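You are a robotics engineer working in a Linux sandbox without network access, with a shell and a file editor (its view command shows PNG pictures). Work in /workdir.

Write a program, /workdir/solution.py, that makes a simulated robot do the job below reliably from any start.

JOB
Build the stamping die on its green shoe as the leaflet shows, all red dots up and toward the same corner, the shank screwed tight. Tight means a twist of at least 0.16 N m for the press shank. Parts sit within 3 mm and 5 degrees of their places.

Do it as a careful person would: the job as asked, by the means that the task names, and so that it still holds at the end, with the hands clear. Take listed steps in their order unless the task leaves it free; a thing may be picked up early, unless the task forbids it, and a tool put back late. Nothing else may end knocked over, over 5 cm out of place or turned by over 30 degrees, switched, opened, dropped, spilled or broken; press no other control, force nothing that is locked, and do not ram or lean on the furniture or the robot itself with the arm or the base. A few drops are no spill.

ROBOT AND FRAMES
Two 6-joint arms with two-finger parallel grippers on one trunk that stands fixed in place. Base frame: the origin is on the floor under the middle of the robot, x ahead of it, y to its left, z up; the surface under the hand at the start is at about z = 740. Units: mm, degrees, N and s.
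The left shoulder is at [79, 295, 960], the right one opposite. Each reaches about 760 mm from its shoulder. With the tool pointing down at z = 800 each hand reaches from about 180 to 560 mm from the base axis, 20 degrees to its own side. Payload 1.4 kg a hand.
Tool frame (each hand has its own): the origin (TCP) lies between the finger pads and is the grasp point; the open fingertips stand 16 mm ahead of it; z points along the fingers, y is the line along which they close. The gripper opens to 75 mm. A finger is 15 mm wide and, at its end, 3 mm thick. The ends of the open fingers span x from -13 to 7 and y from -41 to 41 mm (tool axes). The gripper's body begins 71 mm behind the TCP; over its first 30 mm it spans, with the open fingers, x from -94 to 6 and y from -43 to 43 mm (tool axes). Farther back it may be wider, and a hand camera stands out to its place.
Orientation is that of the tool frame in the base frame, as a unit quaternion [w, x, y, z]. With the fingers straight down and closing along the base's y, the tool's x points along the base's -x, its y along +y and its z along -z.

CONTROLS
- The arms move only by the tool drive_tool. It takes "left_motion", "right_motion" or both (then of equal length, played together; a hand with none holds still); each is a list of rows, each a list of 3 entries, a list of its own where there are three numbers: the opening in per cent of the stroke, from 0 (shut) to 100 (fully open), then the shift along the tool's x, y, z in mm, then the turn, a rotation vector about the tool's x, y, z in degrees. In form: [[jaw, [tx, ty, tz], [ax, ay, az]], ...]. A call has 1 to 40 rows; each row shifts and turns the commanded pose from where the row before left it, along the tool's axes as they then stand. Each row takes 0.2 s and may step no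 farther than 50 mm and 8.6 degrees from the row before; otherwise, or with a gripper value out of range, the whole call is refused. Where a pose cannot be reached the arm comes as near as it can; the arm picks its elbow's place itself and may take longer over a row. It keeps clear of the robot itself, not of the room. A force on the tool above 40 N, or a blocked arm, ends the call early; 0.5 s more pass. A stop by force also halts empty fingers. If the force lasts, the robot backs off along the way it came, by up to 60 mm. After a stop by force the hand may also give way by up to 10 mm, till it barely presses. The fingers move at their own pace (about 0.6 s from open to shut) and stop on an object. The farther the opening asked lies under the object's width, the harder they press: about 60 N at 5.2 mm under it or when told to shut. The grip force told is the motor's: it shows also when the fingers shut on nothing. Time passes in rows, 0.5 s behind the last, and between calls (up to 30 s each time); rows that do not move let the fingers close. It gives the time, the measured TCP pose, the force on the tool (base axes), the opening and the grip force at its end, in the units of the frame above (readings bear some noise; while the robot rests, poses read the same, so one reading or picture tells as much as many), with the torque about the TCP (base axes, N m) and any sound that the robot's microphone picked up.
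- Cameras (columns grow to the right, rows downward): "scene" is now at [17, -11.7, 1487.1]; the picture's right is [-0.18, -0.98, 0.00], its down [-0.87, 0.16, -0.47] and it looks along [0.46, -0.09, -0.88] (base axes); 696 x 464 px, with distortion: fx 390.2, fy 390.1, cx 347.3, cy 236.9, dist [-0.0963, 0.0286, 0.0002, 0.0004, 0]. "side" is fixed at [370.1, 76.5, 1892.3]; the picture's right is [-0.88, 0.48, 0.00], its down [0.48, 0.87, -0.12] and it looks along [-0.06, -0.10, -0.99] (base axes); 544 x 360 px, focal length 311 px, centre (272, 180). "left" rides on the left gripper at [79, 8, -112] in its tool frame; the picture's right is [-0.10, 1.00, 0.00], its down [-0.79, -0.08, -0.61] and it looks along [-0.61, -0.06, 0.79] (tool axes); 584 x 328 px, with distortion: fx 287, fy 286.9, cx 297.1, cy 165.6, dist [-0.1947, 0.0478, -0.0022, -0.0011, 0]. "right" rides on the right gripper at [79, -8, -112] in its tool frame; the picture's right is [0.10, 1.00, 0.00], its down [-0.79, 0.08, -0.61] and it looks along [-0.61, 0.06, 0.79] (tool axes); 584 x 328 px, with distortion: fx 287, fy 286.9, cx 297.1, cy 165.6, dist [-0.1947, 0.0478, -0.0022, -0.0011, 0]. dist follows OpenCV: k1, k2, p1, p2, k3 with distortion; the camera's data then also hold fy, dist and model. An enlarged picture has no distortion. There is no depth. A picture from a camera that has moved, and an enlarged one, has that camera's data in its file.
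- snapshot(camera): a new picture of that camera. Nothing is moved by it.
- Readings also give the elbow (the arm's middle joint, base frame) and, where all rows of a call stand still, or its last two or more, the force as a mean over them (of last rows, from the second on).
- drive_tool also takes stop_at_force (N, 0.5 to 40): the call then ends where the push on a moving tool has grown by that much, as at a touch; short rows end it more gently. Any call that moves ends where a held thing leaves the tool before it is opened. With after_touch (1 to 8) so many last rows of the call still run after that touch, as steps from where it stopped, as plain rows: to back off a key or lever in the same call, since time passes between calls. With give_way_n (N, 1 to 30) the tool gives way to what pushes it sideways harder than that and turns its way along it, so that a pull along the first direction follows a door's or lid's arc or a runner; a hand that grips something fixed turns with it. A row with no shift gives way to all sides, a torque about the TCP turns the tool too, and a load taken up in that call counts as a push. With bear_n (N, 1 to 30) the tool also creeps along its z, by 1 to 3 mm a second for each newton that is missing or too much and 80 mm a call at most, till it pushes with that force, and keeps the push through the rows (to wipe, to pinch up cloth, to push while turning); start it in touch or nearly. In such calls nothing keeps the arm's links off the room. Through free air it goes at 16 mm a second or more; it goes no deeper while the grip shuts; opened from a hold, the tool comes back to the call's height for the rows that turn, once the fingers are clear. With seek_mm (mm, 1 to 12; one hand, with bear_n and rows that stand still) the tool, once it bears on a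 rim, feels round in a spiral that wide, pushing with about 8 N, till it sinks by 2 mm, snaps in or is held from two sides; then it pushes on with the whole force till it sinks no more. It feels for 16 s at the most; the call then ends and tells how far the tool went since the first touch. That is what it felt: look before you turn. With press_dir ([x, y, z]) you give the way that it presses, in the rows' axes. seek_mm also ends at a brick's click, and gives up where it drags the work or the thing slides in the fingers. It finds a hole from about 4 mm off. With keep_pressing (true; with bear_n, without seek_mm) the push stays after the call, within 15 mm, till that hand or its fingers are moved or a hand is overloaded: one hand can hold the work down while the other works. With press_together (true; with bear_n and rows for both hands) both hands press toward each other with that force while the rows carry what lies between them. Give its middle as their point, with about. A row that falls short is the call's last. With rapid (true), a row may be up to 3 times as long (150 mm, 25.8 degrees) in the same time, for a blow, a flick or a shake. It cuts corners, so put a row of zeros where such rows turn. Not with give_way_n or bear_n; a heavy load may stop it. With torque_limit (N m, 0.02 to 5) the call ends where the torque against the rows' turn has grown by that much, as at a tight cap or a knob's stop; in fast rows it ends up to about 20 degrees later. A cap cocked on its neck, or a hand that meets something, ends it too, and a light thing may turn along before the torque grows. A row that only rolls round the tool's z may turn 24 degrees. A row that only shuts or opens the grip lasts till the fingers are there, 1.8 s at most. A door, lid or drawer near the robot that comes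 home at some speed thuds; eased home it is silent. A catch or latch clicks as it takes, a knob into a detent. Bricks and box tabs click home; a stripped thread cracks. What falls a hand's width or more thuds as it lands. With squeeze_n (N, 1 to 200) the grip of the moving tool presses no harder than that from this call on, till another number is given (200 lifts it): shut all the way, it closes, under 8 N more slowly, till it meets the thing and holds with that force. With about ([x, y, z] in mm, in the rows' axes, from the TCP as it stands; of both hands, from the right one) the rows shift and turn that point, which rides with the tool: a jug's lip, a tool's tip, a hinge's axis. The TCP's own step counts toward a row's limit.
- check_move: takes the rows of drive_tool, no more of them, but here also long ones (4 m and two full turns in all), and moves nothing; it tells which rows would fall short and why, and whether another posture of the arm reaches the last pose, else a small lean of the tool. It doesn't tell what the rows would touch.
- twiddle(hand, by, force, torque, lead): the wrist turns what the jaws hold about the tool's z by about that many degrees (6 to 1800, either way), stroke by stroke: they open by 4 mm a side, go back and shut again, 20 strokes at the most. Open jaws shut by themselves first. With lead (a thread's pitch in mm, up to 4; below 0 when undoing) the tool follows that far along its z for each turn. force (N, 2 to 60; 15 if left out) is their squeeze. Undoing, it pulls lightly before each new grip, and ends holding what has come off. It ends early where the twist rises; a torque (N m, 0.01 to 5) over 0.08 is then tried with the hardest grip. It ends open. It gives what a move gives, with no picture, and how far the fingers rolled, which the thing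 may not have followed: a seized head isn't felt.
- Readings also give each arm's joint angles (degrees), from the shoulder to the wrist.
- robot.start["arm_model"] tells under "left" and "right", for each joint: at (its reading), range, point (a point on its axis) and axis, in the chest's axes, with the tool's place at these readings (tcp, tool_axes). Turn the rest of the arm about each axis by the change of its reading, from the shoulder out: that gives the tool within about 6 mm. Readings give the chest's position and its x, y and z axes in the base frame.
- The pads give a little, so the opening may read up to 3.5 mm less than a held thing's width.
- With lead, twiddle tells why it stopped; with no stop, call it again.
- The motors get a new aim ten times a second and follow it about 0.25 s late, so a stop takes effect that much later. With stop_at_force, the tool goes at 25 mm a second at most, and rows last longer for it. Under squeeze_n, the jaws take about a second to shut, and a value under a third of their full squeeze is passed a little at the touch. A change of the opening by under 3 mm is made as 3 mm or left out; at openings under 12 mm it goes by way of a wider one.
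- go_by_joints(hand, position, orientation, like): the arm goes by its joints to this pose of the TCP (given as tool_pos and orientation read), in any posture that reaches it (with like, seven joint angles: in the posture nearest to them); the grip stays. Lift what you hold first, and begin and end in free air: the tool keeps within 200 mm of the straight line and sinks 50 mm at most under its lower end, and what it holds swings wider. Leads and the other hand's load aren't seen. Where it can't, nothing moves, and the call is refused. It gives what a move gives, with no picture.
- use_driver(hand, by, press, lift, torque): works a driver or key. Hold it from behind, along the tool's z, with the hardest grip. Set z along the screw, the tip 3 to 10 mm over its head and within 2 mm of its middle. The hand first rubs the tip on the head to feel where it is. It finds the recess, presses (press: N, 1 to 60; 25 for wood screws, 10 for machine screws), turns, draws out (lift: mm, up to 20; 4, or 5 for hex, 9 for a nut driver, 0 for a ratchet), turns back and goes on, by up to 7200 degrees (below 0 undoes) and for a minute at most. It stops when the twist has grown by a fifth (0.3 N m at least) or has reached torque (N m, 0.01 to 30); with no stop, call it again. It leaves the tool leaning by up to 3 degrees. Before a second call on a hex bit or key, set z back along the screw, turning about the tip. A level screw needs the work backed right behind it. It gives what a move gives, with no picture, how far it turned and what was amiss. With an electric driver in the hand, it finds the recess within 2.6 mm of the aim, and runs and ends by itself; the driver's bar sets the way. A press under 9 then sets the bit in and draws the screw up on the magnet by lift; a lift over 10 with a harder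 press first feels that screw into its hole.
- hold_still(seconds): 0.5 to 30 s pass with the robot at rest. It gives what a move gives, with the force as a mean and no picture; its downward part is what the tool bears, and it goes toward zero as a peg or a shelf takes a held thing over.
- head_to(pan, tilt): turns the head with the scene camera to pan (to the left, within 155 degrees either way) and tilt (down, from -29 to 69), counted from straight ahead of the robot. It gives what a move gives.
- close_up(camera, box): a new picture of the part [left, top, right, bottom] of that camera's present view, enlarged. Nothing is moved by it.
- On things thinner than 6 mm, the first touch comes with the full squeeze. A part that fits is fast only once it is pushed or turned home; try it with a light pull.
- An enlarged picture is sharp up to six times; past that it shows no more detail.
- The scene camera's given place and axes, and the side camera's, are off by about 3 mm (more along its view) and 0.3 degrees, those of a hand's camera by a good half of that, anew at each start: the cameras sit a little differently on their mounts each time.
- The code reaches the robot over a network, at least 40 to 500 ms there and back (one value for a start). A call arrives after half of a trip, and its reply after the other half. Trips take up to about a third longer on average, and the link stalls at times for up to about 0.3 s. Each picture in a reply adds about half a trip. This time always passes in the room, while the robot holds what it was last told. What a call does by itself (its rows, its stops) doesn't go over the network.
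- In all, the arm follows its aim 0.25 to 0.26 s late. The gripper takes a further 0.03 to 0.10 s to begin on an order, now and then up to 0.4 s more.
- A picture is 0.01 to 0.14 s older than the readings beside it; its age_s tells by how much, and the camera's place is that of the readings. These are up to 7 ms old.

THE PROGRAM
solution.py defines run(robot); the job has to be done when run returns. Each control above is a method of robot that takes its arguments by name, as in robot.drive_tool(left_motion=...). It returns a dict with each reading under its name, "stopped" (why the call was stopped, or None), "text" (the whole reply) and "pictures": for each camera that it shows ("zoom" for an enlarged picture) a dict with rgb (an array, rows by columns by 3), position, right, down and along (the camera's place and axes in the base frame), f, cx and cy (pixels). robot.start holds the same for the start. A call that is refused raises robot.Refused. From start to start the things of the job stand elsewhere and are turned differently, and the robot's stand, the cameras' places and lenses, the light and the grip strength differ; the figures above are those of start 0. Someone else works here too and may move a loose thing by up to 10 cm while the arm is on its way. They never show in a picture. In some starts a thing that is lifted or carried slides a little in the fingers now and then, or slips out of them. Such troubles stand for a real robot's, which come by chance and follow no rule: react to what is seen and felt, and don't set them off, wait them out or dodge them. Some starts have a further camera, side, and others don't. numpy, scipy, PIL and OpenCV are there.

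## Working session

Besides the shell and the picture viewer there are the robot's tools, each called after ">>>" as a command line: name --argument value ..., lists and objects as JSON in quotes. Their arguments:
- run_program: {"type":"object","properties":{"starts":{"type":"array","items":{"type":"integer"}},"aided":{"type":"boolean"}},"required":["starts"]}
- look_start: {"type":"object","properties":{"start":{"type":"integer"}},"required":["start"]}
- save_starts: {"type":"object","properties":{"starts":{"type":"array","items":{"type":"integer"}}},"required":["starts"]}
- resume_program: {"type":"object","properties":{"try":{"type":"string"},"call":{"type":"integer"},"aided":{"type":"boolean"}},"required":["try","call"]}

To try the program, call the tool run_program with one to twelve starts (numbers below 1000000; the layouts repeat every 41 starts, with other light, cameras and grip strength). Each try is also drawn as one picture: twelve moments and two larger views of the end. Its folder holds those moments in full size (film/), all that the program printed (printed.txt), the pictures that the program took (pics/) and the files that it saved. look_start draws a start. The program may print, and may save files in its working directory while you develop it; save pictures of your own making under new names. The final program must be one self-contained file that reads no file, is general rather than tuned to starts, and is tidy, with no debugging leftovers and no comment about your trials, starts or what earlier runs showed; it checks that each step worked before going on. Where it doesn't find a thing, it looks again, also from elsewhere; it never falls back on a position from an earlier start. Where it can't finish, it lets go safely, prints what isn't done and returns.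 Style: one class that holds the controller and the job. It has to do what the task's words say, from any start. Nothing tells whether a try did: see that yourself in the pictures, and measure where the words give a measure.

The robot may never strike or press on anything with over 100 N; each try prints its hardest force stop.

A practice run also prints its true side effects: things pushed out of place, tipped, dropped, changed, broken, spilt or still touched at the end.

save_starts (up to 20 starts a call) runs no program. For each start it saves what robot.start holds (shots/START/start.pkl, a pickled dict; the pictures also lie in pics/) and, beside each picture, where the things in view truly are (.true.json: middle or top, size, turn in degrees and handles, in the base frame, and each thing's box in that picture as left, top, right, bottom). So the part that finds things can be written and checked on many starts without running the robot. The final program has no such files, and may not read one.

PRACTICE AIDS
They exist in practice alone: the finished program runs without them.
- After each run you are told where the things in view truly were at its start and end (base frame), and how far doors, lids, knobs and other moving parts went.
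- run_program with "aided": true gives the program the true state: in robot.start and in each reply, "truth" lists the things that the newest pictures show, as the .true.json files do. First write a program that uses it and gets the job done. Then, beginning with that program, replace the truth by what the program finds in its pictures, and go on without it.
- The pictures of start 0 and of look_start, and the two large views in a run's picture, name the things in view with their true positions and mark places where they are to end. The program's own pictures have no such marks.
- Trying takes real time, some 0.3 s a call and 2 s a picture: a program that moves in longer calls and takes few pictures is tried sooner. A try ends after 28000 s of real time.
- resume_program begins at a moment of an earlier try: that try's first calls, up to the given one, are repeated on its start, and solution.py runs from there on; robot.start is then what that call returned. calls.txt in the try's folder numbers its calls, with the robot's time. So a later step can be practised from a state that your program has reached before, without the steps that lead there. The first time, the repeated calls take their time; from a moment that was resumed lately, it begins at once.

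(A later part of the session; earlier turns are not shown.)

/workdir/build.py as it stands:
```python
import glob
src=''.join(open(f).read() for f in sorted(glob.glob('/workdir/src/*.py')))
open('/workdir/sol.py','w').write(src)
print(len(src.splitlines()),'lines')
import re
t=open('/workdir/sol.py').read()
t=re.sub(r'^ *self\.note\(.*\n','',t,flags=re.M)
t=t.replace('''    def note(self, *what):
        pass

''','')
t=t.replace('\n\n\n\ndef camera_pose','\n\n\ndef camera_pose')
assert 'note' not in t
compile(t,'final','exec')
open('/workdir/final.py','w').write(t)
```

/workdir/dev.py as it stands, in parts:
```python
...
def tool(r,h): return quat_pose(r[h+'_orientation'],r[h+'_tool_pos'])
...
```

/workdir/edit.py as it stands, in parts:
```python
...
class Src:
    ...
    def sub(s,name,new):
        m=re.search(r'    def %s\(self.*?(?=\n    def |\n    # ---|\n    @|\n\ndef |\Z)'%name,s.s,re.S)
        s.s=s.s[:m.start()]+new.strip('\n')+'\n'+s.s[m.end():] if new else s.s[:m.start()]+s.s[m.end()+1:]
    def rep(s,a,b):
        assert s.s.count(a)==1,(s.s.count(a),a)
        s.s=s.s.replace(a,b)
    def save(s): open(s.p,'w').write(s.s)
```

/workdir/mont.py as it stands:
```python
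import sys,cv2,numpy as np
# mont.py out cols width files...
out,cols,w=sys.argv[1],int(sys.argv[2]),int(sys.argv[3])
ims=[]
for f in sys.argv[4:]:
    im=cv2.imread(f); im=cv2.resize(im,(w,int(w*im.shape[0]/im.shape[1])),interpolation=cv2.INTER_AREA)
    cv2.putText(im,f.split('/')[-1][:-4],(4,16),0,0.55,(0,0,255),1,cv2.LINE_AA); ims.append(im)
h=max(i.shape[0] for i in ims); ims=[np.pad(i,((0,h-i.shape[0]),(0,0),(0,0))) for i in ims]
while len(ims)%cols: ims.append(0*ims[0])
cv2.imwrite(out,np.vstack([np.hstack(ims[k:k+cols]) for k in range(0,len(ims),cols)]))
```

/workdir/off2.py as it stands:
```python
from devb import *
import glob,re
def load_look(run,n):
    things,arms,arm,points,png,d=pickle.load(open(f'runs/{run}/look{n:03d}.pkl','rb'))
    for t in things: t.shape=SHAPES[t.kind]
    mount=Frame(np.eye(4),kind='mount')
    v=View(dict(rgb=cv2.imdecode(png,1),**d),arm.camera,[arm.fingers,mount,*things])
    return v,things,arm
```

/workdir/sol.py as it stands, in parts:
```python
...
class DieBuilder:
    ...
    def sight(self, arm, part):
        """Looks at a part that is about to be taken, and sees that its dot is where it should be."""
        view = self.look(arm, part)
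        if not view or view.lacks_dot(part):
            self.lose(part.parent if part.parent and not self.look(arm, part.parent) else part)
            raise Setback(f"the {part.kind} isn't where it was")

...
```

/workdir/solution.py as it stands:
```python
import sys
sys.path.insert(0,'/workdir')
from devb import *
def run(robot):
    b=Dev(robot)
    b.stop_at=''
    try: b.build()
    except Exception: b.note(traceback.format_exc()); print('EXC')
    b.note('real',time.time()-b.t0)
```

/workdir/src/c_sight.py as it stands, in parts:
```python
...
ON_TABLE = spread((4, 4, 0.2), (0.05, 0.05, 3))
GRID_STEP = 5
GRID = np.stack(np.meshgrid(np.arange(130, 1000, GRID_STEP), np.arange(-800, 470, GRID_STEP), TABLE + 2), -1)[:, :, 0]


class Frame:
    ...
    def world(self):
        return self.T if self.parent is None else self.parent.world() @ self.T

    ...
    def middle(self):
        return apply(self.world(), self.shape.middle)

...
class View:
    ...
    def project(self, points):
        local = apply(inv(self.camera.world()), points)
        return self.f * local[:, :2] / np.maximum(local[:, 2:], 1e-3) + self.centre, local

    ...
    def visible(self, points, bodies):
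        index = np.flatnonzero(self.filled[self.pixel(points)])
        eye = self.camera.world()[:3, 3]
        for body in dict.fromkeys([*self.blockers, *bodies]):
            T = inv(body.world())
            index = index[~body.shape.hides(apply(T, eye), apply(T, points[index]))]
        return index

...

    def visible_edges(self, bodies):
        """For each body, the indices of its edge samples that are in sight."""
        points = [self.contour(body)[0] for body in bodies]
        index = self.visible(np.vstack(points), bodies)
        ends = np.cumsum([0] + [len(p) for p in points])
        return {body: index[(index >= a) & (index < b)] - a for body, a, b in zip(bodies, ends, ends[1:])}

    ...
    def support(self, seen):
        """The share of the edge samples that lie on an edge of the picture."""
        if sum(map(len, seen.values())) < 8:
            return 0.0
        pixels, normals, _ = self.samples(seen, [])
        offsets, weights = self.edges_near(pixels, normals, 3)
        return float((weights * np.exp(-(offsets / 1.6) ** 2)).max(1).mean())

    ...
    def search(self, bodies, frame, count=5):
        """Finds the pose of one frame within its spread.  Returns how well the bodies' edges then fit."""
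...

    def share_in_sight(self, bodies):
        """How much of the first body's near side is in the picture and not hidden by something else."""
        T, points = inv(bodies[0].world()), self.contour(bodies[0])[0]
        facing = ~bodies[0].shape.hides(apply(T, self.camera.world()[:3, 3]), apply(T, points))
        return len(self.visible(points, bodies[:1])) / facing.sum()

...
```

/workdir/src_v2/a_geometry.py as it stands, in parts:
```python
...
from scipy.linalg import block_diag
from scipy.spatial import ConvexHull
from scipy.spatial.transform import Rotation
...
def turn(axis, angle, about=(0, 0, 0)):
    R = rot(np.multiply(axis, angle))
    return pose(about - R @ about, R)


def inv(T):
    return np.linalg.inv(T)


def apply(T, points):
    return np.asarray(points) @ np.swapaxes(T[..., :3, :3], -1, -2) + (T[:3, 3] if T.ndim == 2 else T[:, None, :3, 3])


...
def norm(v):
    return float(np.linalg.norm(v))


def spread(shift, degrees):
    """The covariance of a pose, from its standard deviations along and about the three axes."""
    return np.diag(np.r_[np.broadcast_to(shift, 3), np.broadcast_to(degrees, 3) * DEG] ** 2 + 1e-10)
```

View /workdir/v/m.png

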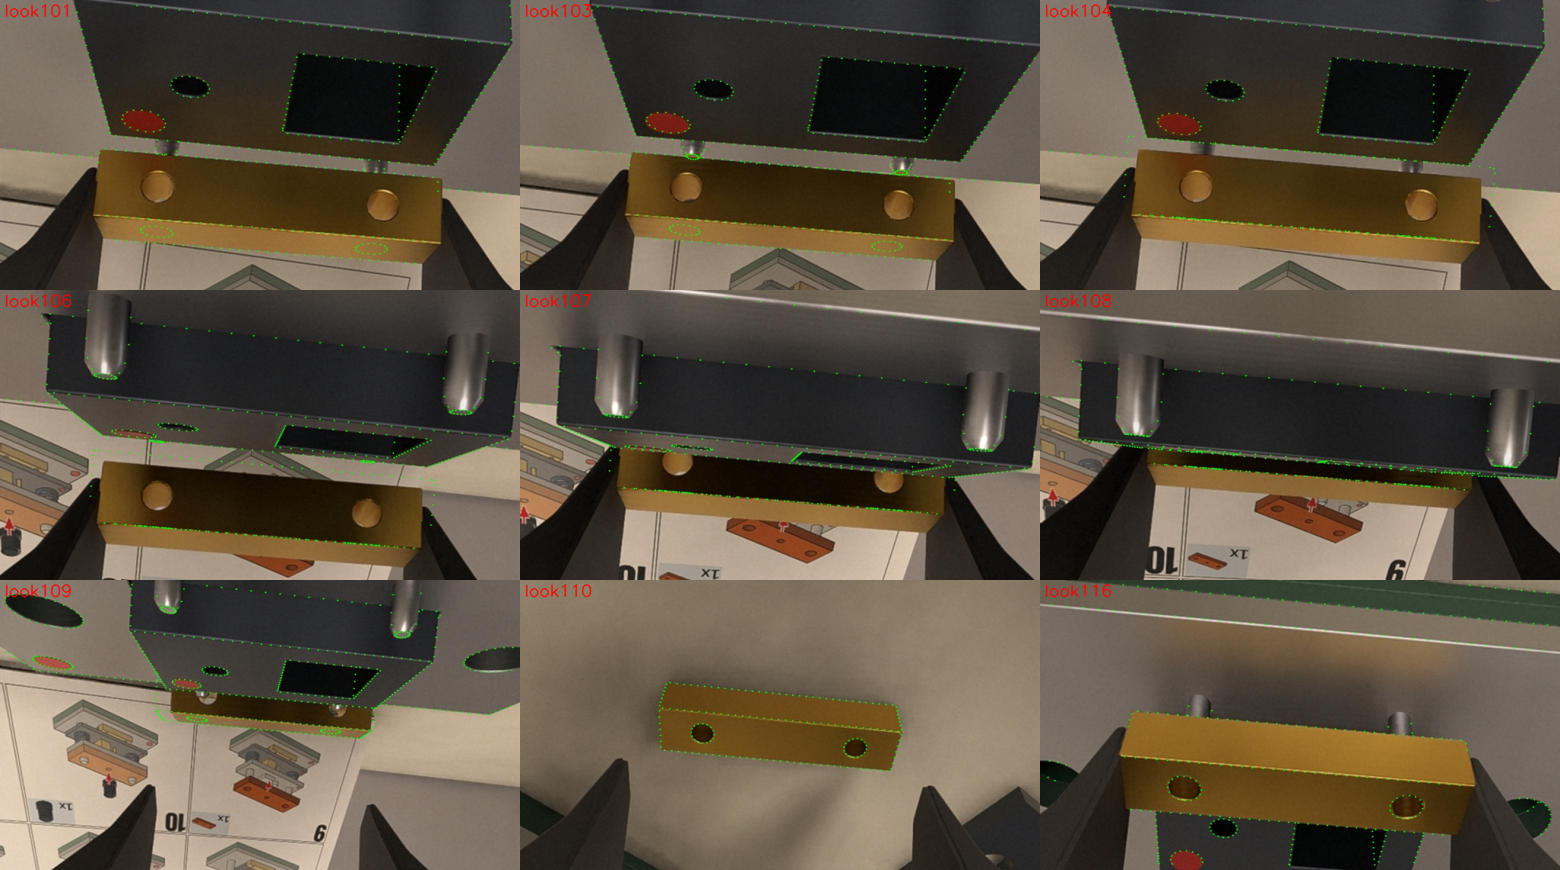

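```bash
cd /workdir && python3 mont.py v/m2.png 4 390 $(for n in 34 54 55 58 60 62 63 64 66 67 68 70; do f=runs/036_start101/look0$n.jpg; [ -f $f ] && echo $f; done); python3 lg.py runs/036_start101 250 345 170 | cut -c1-140 | grep -v " \. "
```

```text
 250.7 look 53 guide [0.8 0.9 0.72] f 573 rel [0.32 0.40 -1.06 | 0.32 -0.27 0.08] 
 250.7 error [0.1 0.1 -0.5 | -0.3 0.7 -0.3]
 250.7 MARK guide 146
 250.7 plan guide 5.10 (np.float64(5.549391273812859), 'right', array([288.65, 84.85, 747. ])) None
 257.6 look 54 guide [0.98 0.98 0.41] f 822 rel [-16.49 4.64 -2.71 | 0.35 -1.37 -0.15] 
 257.6 SETBACK out of reach
 257.6 MARK recover 148
 264.2 MARK guide 158
 264.2 plan guide inf (np.float64(5.13683558239903), 'right', array([370.15, 92.23, 747. ])) None
 281.5 look 55 guide [0.72 0.72 0.75] f 644 rel [1.11 1.68 -2.32 | 1.07 -0.20 -0.08] 
 283.6 look 56 guide [0.66 0.66 0.77] f 817 rel [-0.30 -0.73 1.74 | 0.18 0.09 0.12] 
 285.9 look 57 guide [0.62 0.62 0.7 ] f 791 rel [0.14 -0.04 2.33 | -0.07 0.25 -0.01] 
 287.5 look 58 guide [0.63 0.63 0.72] f 796 rel [-0.22 -0.29 0.59 | -0.11 0.00 0.03] 
 291.5 hold 59 guide 0.73 [0.12 -0.13 0.19 | 0.03 2.02 0.04]
 299.0 hold 60 guide 0.73 [0.00 -0.07 0.04 | -0.01 0.47 -0.07]
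 307.6 look 61 guide [0.62 0.62 0.87] f 757 rel [0.31 -0.91 0.64 | 0.17 -0.33 -0.15] 
 307.6 MARK guide 178
 307.6 plan guide 4.63 (np.float64(5.129716961547048), 'right', array([300.41, 58.75, 747. ])) None
 317.8 look 62 guide [0.88 0.88 0.52] f 830 rel [4.93 4.00 -4.39 | 1.19 -0.23 0.19] 
 320.3 look 63 guide [0.95 0.95 0.38] f 824 rel [-2.35 -1.26 -1.28 | -0.83 0.02 -0.47] 
 321.9 look 64 guide [0.94 0.94 0.42] f 821 rel [0.27 -0.20 0.10 | -0.58 0.05 -0.08] 
 324.3 look 65 guide [0.91 0.91 0.27] f 822 rel [-2.39 0.20 1.85 | -0.05 0.20 -0.22] 
 326.0 look 66 guide [0.91 0.91 0.38] f 826 rel [-0.74 1.04 0.51 | 0.22 -0.04 -0.08] 
 327.8 look 67 guide [0.9 0.9 0.24] f 823 rel [-0.06 0.57 0.02 | -0.02 0.12 -0.01] 
 333.6 hold 68 guide 0.99 [3.74 -0.00 4.04 | -0.04 2.46 0.27]
 342.6 hold 69 guide 0.90 [1.23 0.04 -1.52 | -0.06 0.38 -0.15]
 344.2 hold 70 guide 0.93 [-0.45 -0.20 1.11 | 0.04 0.05 0.08]
 344.2 look 70 shoe [0.81 0.81 0.37] f 289 rel [-0.59 1.51 -4.41 | -0.06 -0.07 -0.14] 
```

View /workdir/v/m2.png

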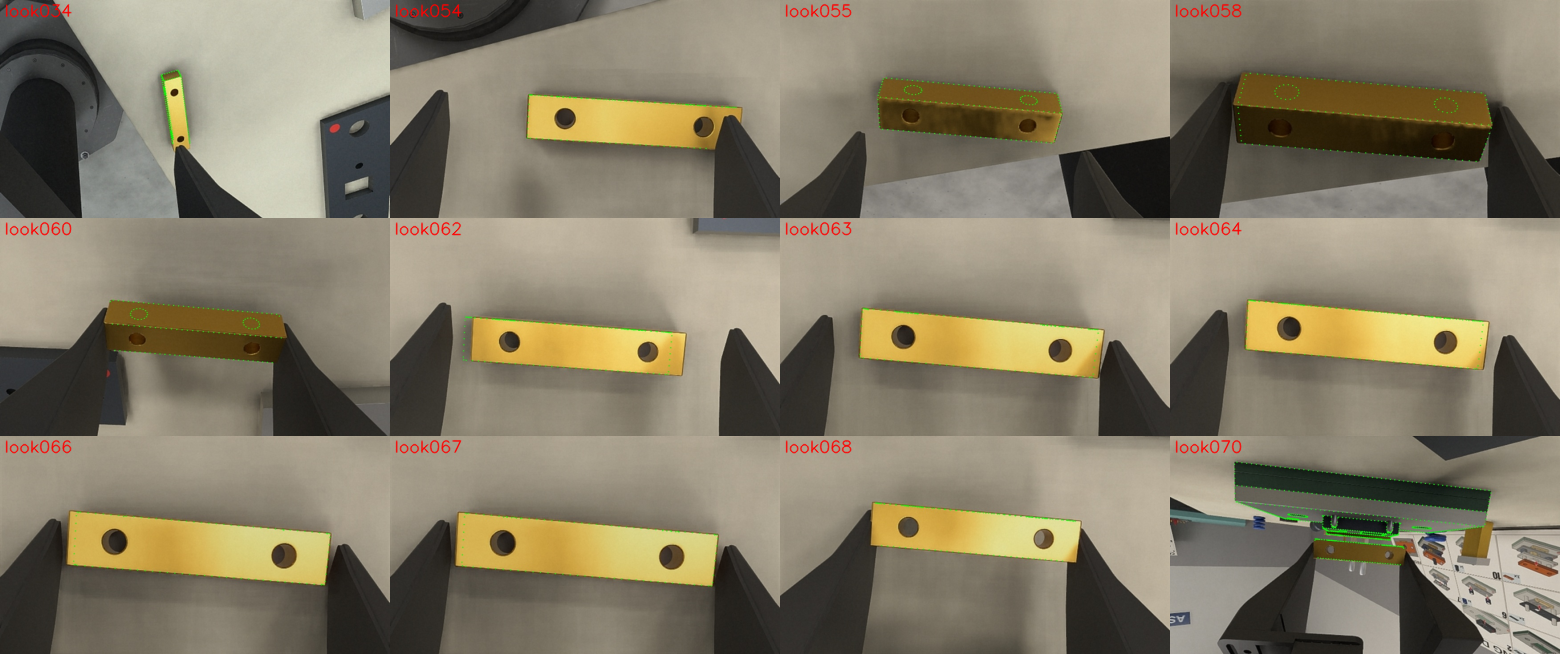

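```bash
cd /workdir && cp -r src src_v3 && cat > tmp_a.py <<'EE'
from edit import Src
s=Src('src/a_geometry.py')
s.rep("from scipy.spatial import ConvexHull","from scipy.spatial import ConvexHull, KDTree")
s.save()
s=Src('src/c_sight.py')
s.sub('visible_edges','''    def doubles(self, points, tangents):
        """The edge samples that show on top of a nearer edge, as all those of a face do that is seen edge on."""
        pixels, local = self.project(points)
        along = self.project(points + tangents)[0] - pixels
        along /= np.linalg.norm(along, axis=1, keepdims=True) + 1e-9
        i, j = KDTree(pixels).query_pairs(1.5 * self.f / np.median(local[:, 2]), output_type="ndarray").T
        across = np.abs(((pixels[j] - pixels[i]) * along[i, ::-1]) @ (1, -1))
        same = (across < 1.5) & (np.abs((along[i] * along[j]).sum(1)) > 0.97)
        same &= np.abs(((points[j] - points[i]) * np.cross(tangents[i], np.cross(local[i] @ self.camera.world()[:3, :3].T, tangents[i]))).sum(1)) > 1.5 * local[i, 2]
        return np.where(local[i, 2] > local[j, 2], i, j)[same]

    def visible_edges(self, bodies):
        """For each body, the indices of its edge samples that are in sight."""
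        points, tangents = (np.vstack(column) for column in zip(*map(self.contour, bodies)))
        index = self.visible(points, bodies)
        if len(index) > 1 and DEDUPE[0]:
            index = np.delete(index, self.doubles(points[index], tangents[index]))
        ends = np.cumsum([0] + [len(body.shape.edges) for body in bodies])
        return {body: index[(index >= a) & (index < b)] - a for body, a, b in zip(bodies, ends, ends[1:])}
''')
s.rep("""        same = (across < 1.5) & (np.abs((along[i] * along[j]).sum(1)) > 0.97)
        same &= np.abs(((points[j] - points[i]) * np.cross(tangents[i], np.cross(local[i] @ self.camera.world()[:3, :3].T, tangents[i]))).sum(1)) > 1.5 * local[i, 2]
""","""        apart = np.linalg.norm(np.cross(points[j] - points[i], tangents[i]), axis=1)
        same = (across < 1.5) & (apart > 3) & (np.abs((along[i] * along[j]).sum(1)) > 0.97)
""")
s.rep("GRID_STEP = 5\n","GRID_STEP = 5\nDEDUPE = [True]\n")
s.rep("""    def share_in_sight(""","""    def shows_holes(self, body):
        \"\"\"Whether a bar's holes show where they should: over 0 if so, under 0 if not, and 0 if that can't be told.\"\"\"
        ray = apply(inv(body.world()), self.camera.world()[:3, 3]) - body.shape.middle
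        index = self.visible_edges([body])[body]
        index = index[(np.abs(body.shape.edges[index, :2]) < body.shape.high[:2] - 1).all(1)]
        return self.support({body: index}) - 0.5 if abs(ray[2]) > 0.3 * norm(ray) and len(index) > 8 else 0

    def share_in_sight(""")
s.save()
EE
python3 tmp_a.py && python3 build.py && cat > q9.py <<'EE'
from off2 import *
import collections,random
for run,ns in (('036_start85',(18,19,25,26,27,28,96,97,110,111)),('036_start101',(18,21,22,27,34,35,38,44,46,54,55,56,58,61,62,63,66))):
    for n in ns:
        view,things,arm=load_look(run,n)
        gs=[t for t in things if t.kind=='guide' and t.parent is None]
        g=min(gs,key=lambda g:norm(g.middle()-arm.tool.T[:3,3])); g.cov=spread((6,6,3),(1,1,3)); a=view.search([g],g); ha=view.shows_holes(g)
        z=g.T[2,2]; g.T=g.T@turn(X,np.pi/2,(0,0,7)); b=view.search([g],g); hb=view.shows_holes(g)
        print(run[9:],n,f'up{z:.0f} {a:.2f}/{ha:.2f} r {b:.2f}/{hb:.2f}',end='; ')
print()
random.seed(1); fs=random.sample(glob.glob('runs/036_start*/look*.pkl'),260); st=collections.defaultdict(list); tt=[0,0]
for f in fs:
    view,things,arm=load_look(f.split('/')[1],int(f[-7:-4]))
    if arm.held: b=arm.held; k='held '+b.kind; bodies=[b]
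    else:
        roots=[t for t in things if t.parent is None and t.kind!='leaflet']
        c=view.camera.world(); ray=c[:3,:3]@np.r_[(view.size/2-view.centre)/view.f,1]; ray/=norm(ray)
        b=max(roots,key=lambda t:(t.middle()-c[:3,3])@ray/norm(t.middle()-c[:3,3])); k=b.kind; bodies=[b]+[t for t in things if t.parent is b]; b.cov=spread(2,0.5)
    T=b.T; r=[]
    for d in (0,1):
        sol.DEDUPE[0]=d; b.T=T; t=time.time(); r+=[view.search(bodies,b),sum(map(len,view.visible_edges(bodies).values()))]; tt[d]+=time.time()-t
    st[k].append(r)
for k,v in sorted(st.items()):
    a=np.array(v); print(k,len(a),'fit',a[:,0].mean().round(2),'diff',(a[:,2]-a[:,0]).mean().round(3),(a[:,2]-a[:,0]).min().round(2),'kept',(a[:,3]/np.maximum(a[:,1],1)).mean().round(2))
print(tt)
EE
OMP_NUM_THREADS=1 python3 q9.py; cat sv.py | head -40
```

```text
1979 lines
85 18 up1 0.85/0.15 r 0.73/-0.46; 85 19 up1 0.82/0.10 r 0.71/-0.44; 85 25 up1 0.64/-0.45 r 0.76/0.12; 85 26 up1 0.62/-0.46 r 0.72/0.04; 85 27 up1 0.63/-0.46 r 0.74/0.04; 85 28 up1 0.68/-0.46 r 0.81/0.17; 85 96 up1 0.72/-0.43 r 0.85/0.25; 85 97 up1 0.75/-0.43 r 0.87/0.19; 85 110 up1 0.88/0.28 r 0.73/-0.46; 85 111 up1 0.83/0.19 r 0.70/-0.45; 101 18 up1 0.86/0.22 r 0.90/0.00; 101 21 up1 0.89/0.27 r 0.93/0.00; 101 22 up1 0.83/0.19 r 0.72/-0.48; 101 27 up1 0.74/0.19 r 0.66/-0.48; 101 34 up-0 0.76/0.00 r 0.75/0.41; 101 35 up1 0.92/0.31 r 0.95/0.00; 101 38 up1 0.91/0.26 r 0.95/0.00; 101 44 up1 0.88/0.31 r 0.74/-0.48; 101 46 up1 0.83/0.30 r 0.68/-0.47; 101 54 up0 0.97/0.00 r 0.78/-0.05; 101 55 up-0 0.74/-0.47 r 0.88/0.29; 101 56 up0 0.69/-0.47 r 0.79/0.02; 101 58 up0 0.66/-0.47 r 0.76/-0.06; 101 61 up0 0.70/-0.47 r 0.79/0.01; 101 62 up0 0.93/0.00 r 0.75/-0.03; 101 63 up-0 0.90/0.00 r 0.73/-0.05; 101 66 up-0 0.85/0.00 r 0.76/-0.02; 
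from devb import *
import glob
RUNS=sorted(glob.glob('runs/01[56]_start*/survey.pkl'))
def load(f):
    d=pickle.load(open(f,'rb')); rgb,T=d['scene']
    c=(1050,700) if rgb.shape[1]==2100 else (950,750)
    seen={(t['name'],tuple(t['centre'])):t for t in d['truth']}
    mount=Frame(np.eye(4),kind='mount')
    v=View(dict(rgb=rgb,f=1000,cx=c[0],cy=c[1]),Frame(T),[mount])
    hands=[]
    for p,pic,C,Tl,gap in d['hand']:
        fi=Frame(Tl); fi.shape=hand_shape(gap)
        hands.append(View(pic,Frame(C),[mount,fi]))
    return v,hands,list(seen.values())Traceback (most recent call last):
  File "/workdir/q9.py", line 18, in <module>
    b=max(roots,key=lambda t:(t.middle()-c[:3,3])@ray/norm(t.middle()-c[:3,3])); k=b.kind; bodies=[b]+[t for t in things if t.parent is b]; b.cov=spread(2,0.5)
ValueError: max() iterable argument is empty
```

```bash
cd /workdir; ls; wc -l src/*.py; cat build.py; cat res.sh
```

```text
__pycache__
build.py
c1.py
c2.py
c3.py
c4.py
cal.pkl
dev.py
devb.py
edit.py
final.py
hj.py
hp.py
kin.py
ko.py
ko2.py
lg.py
m1.py
m2.py
m3.py
meas.py
mo.py
mont.py
o1.txt
o2.txt
off.py
off2.py
pics
pl.py
probe2.pkl
q1.py
q2.py
q3.py
q4.py
q5.py
q6.py
q7.py
q8.py
q9.py
res.sh
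runs
sc.py
se.py
shots
sim.py
sim0.txt
sim1.txt
sol.py
solution.py
src
src_v1
src_v2
src_v3
start0
sv.py
t1.py
t2.py
tmp_a.py
tools_list.py
v
vis.py
wrap_build.py
wrap_dev.py
    73 src/a_geometry.py
   256 src/b_shapes.py
   366 src/c_sight.py
   118 src/d_arm.py
   111 src/e_hand.py
  1055 src/f_builder.py
  1979 total
import glob
src=''.join(open(f).read() for f in sorted(glob.glob('/workdir/src/*.py')))
open('/workdir/sol.py','w').write(src)
print(len(src.splitlines()),'lines')
import re
t=open('/workdir/sol.py').read()
t=re.sub(r'^ *self\.note\(.*\n','',t,flags=re.M)
t=t.replace('''    def note(self, *what):
        pass

''','')
t=t.replace('\n\n\n\ndef camera_pose','\n\n\ndef camera_pose')
assert 'note' not in t
compile(t,'final','exec')
open('/workdir/final.py','w').write(t)
#!/bin/bash
# res.sh RUN CALL : solution.py that resumes from a state ; no args: fresh dev wrapper
if [ -n "$1" ]; then A="b=Dev(robot,'$1/state$2.pkl')"; G=go_on; else A="b=Dev(robot)"; G=build; fi
cat > /workdir/solution.py <<EE
import sys
sys.path.insert(0,'/workdir')
from devb import *
def run(robot):
    $A
    b.stop_at='$3'
    try: b.$G()
    except Exception: b.note(traceback.format_exc()); print('EXC')
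    b.note('real',time.time()-b.t0)
EE
```

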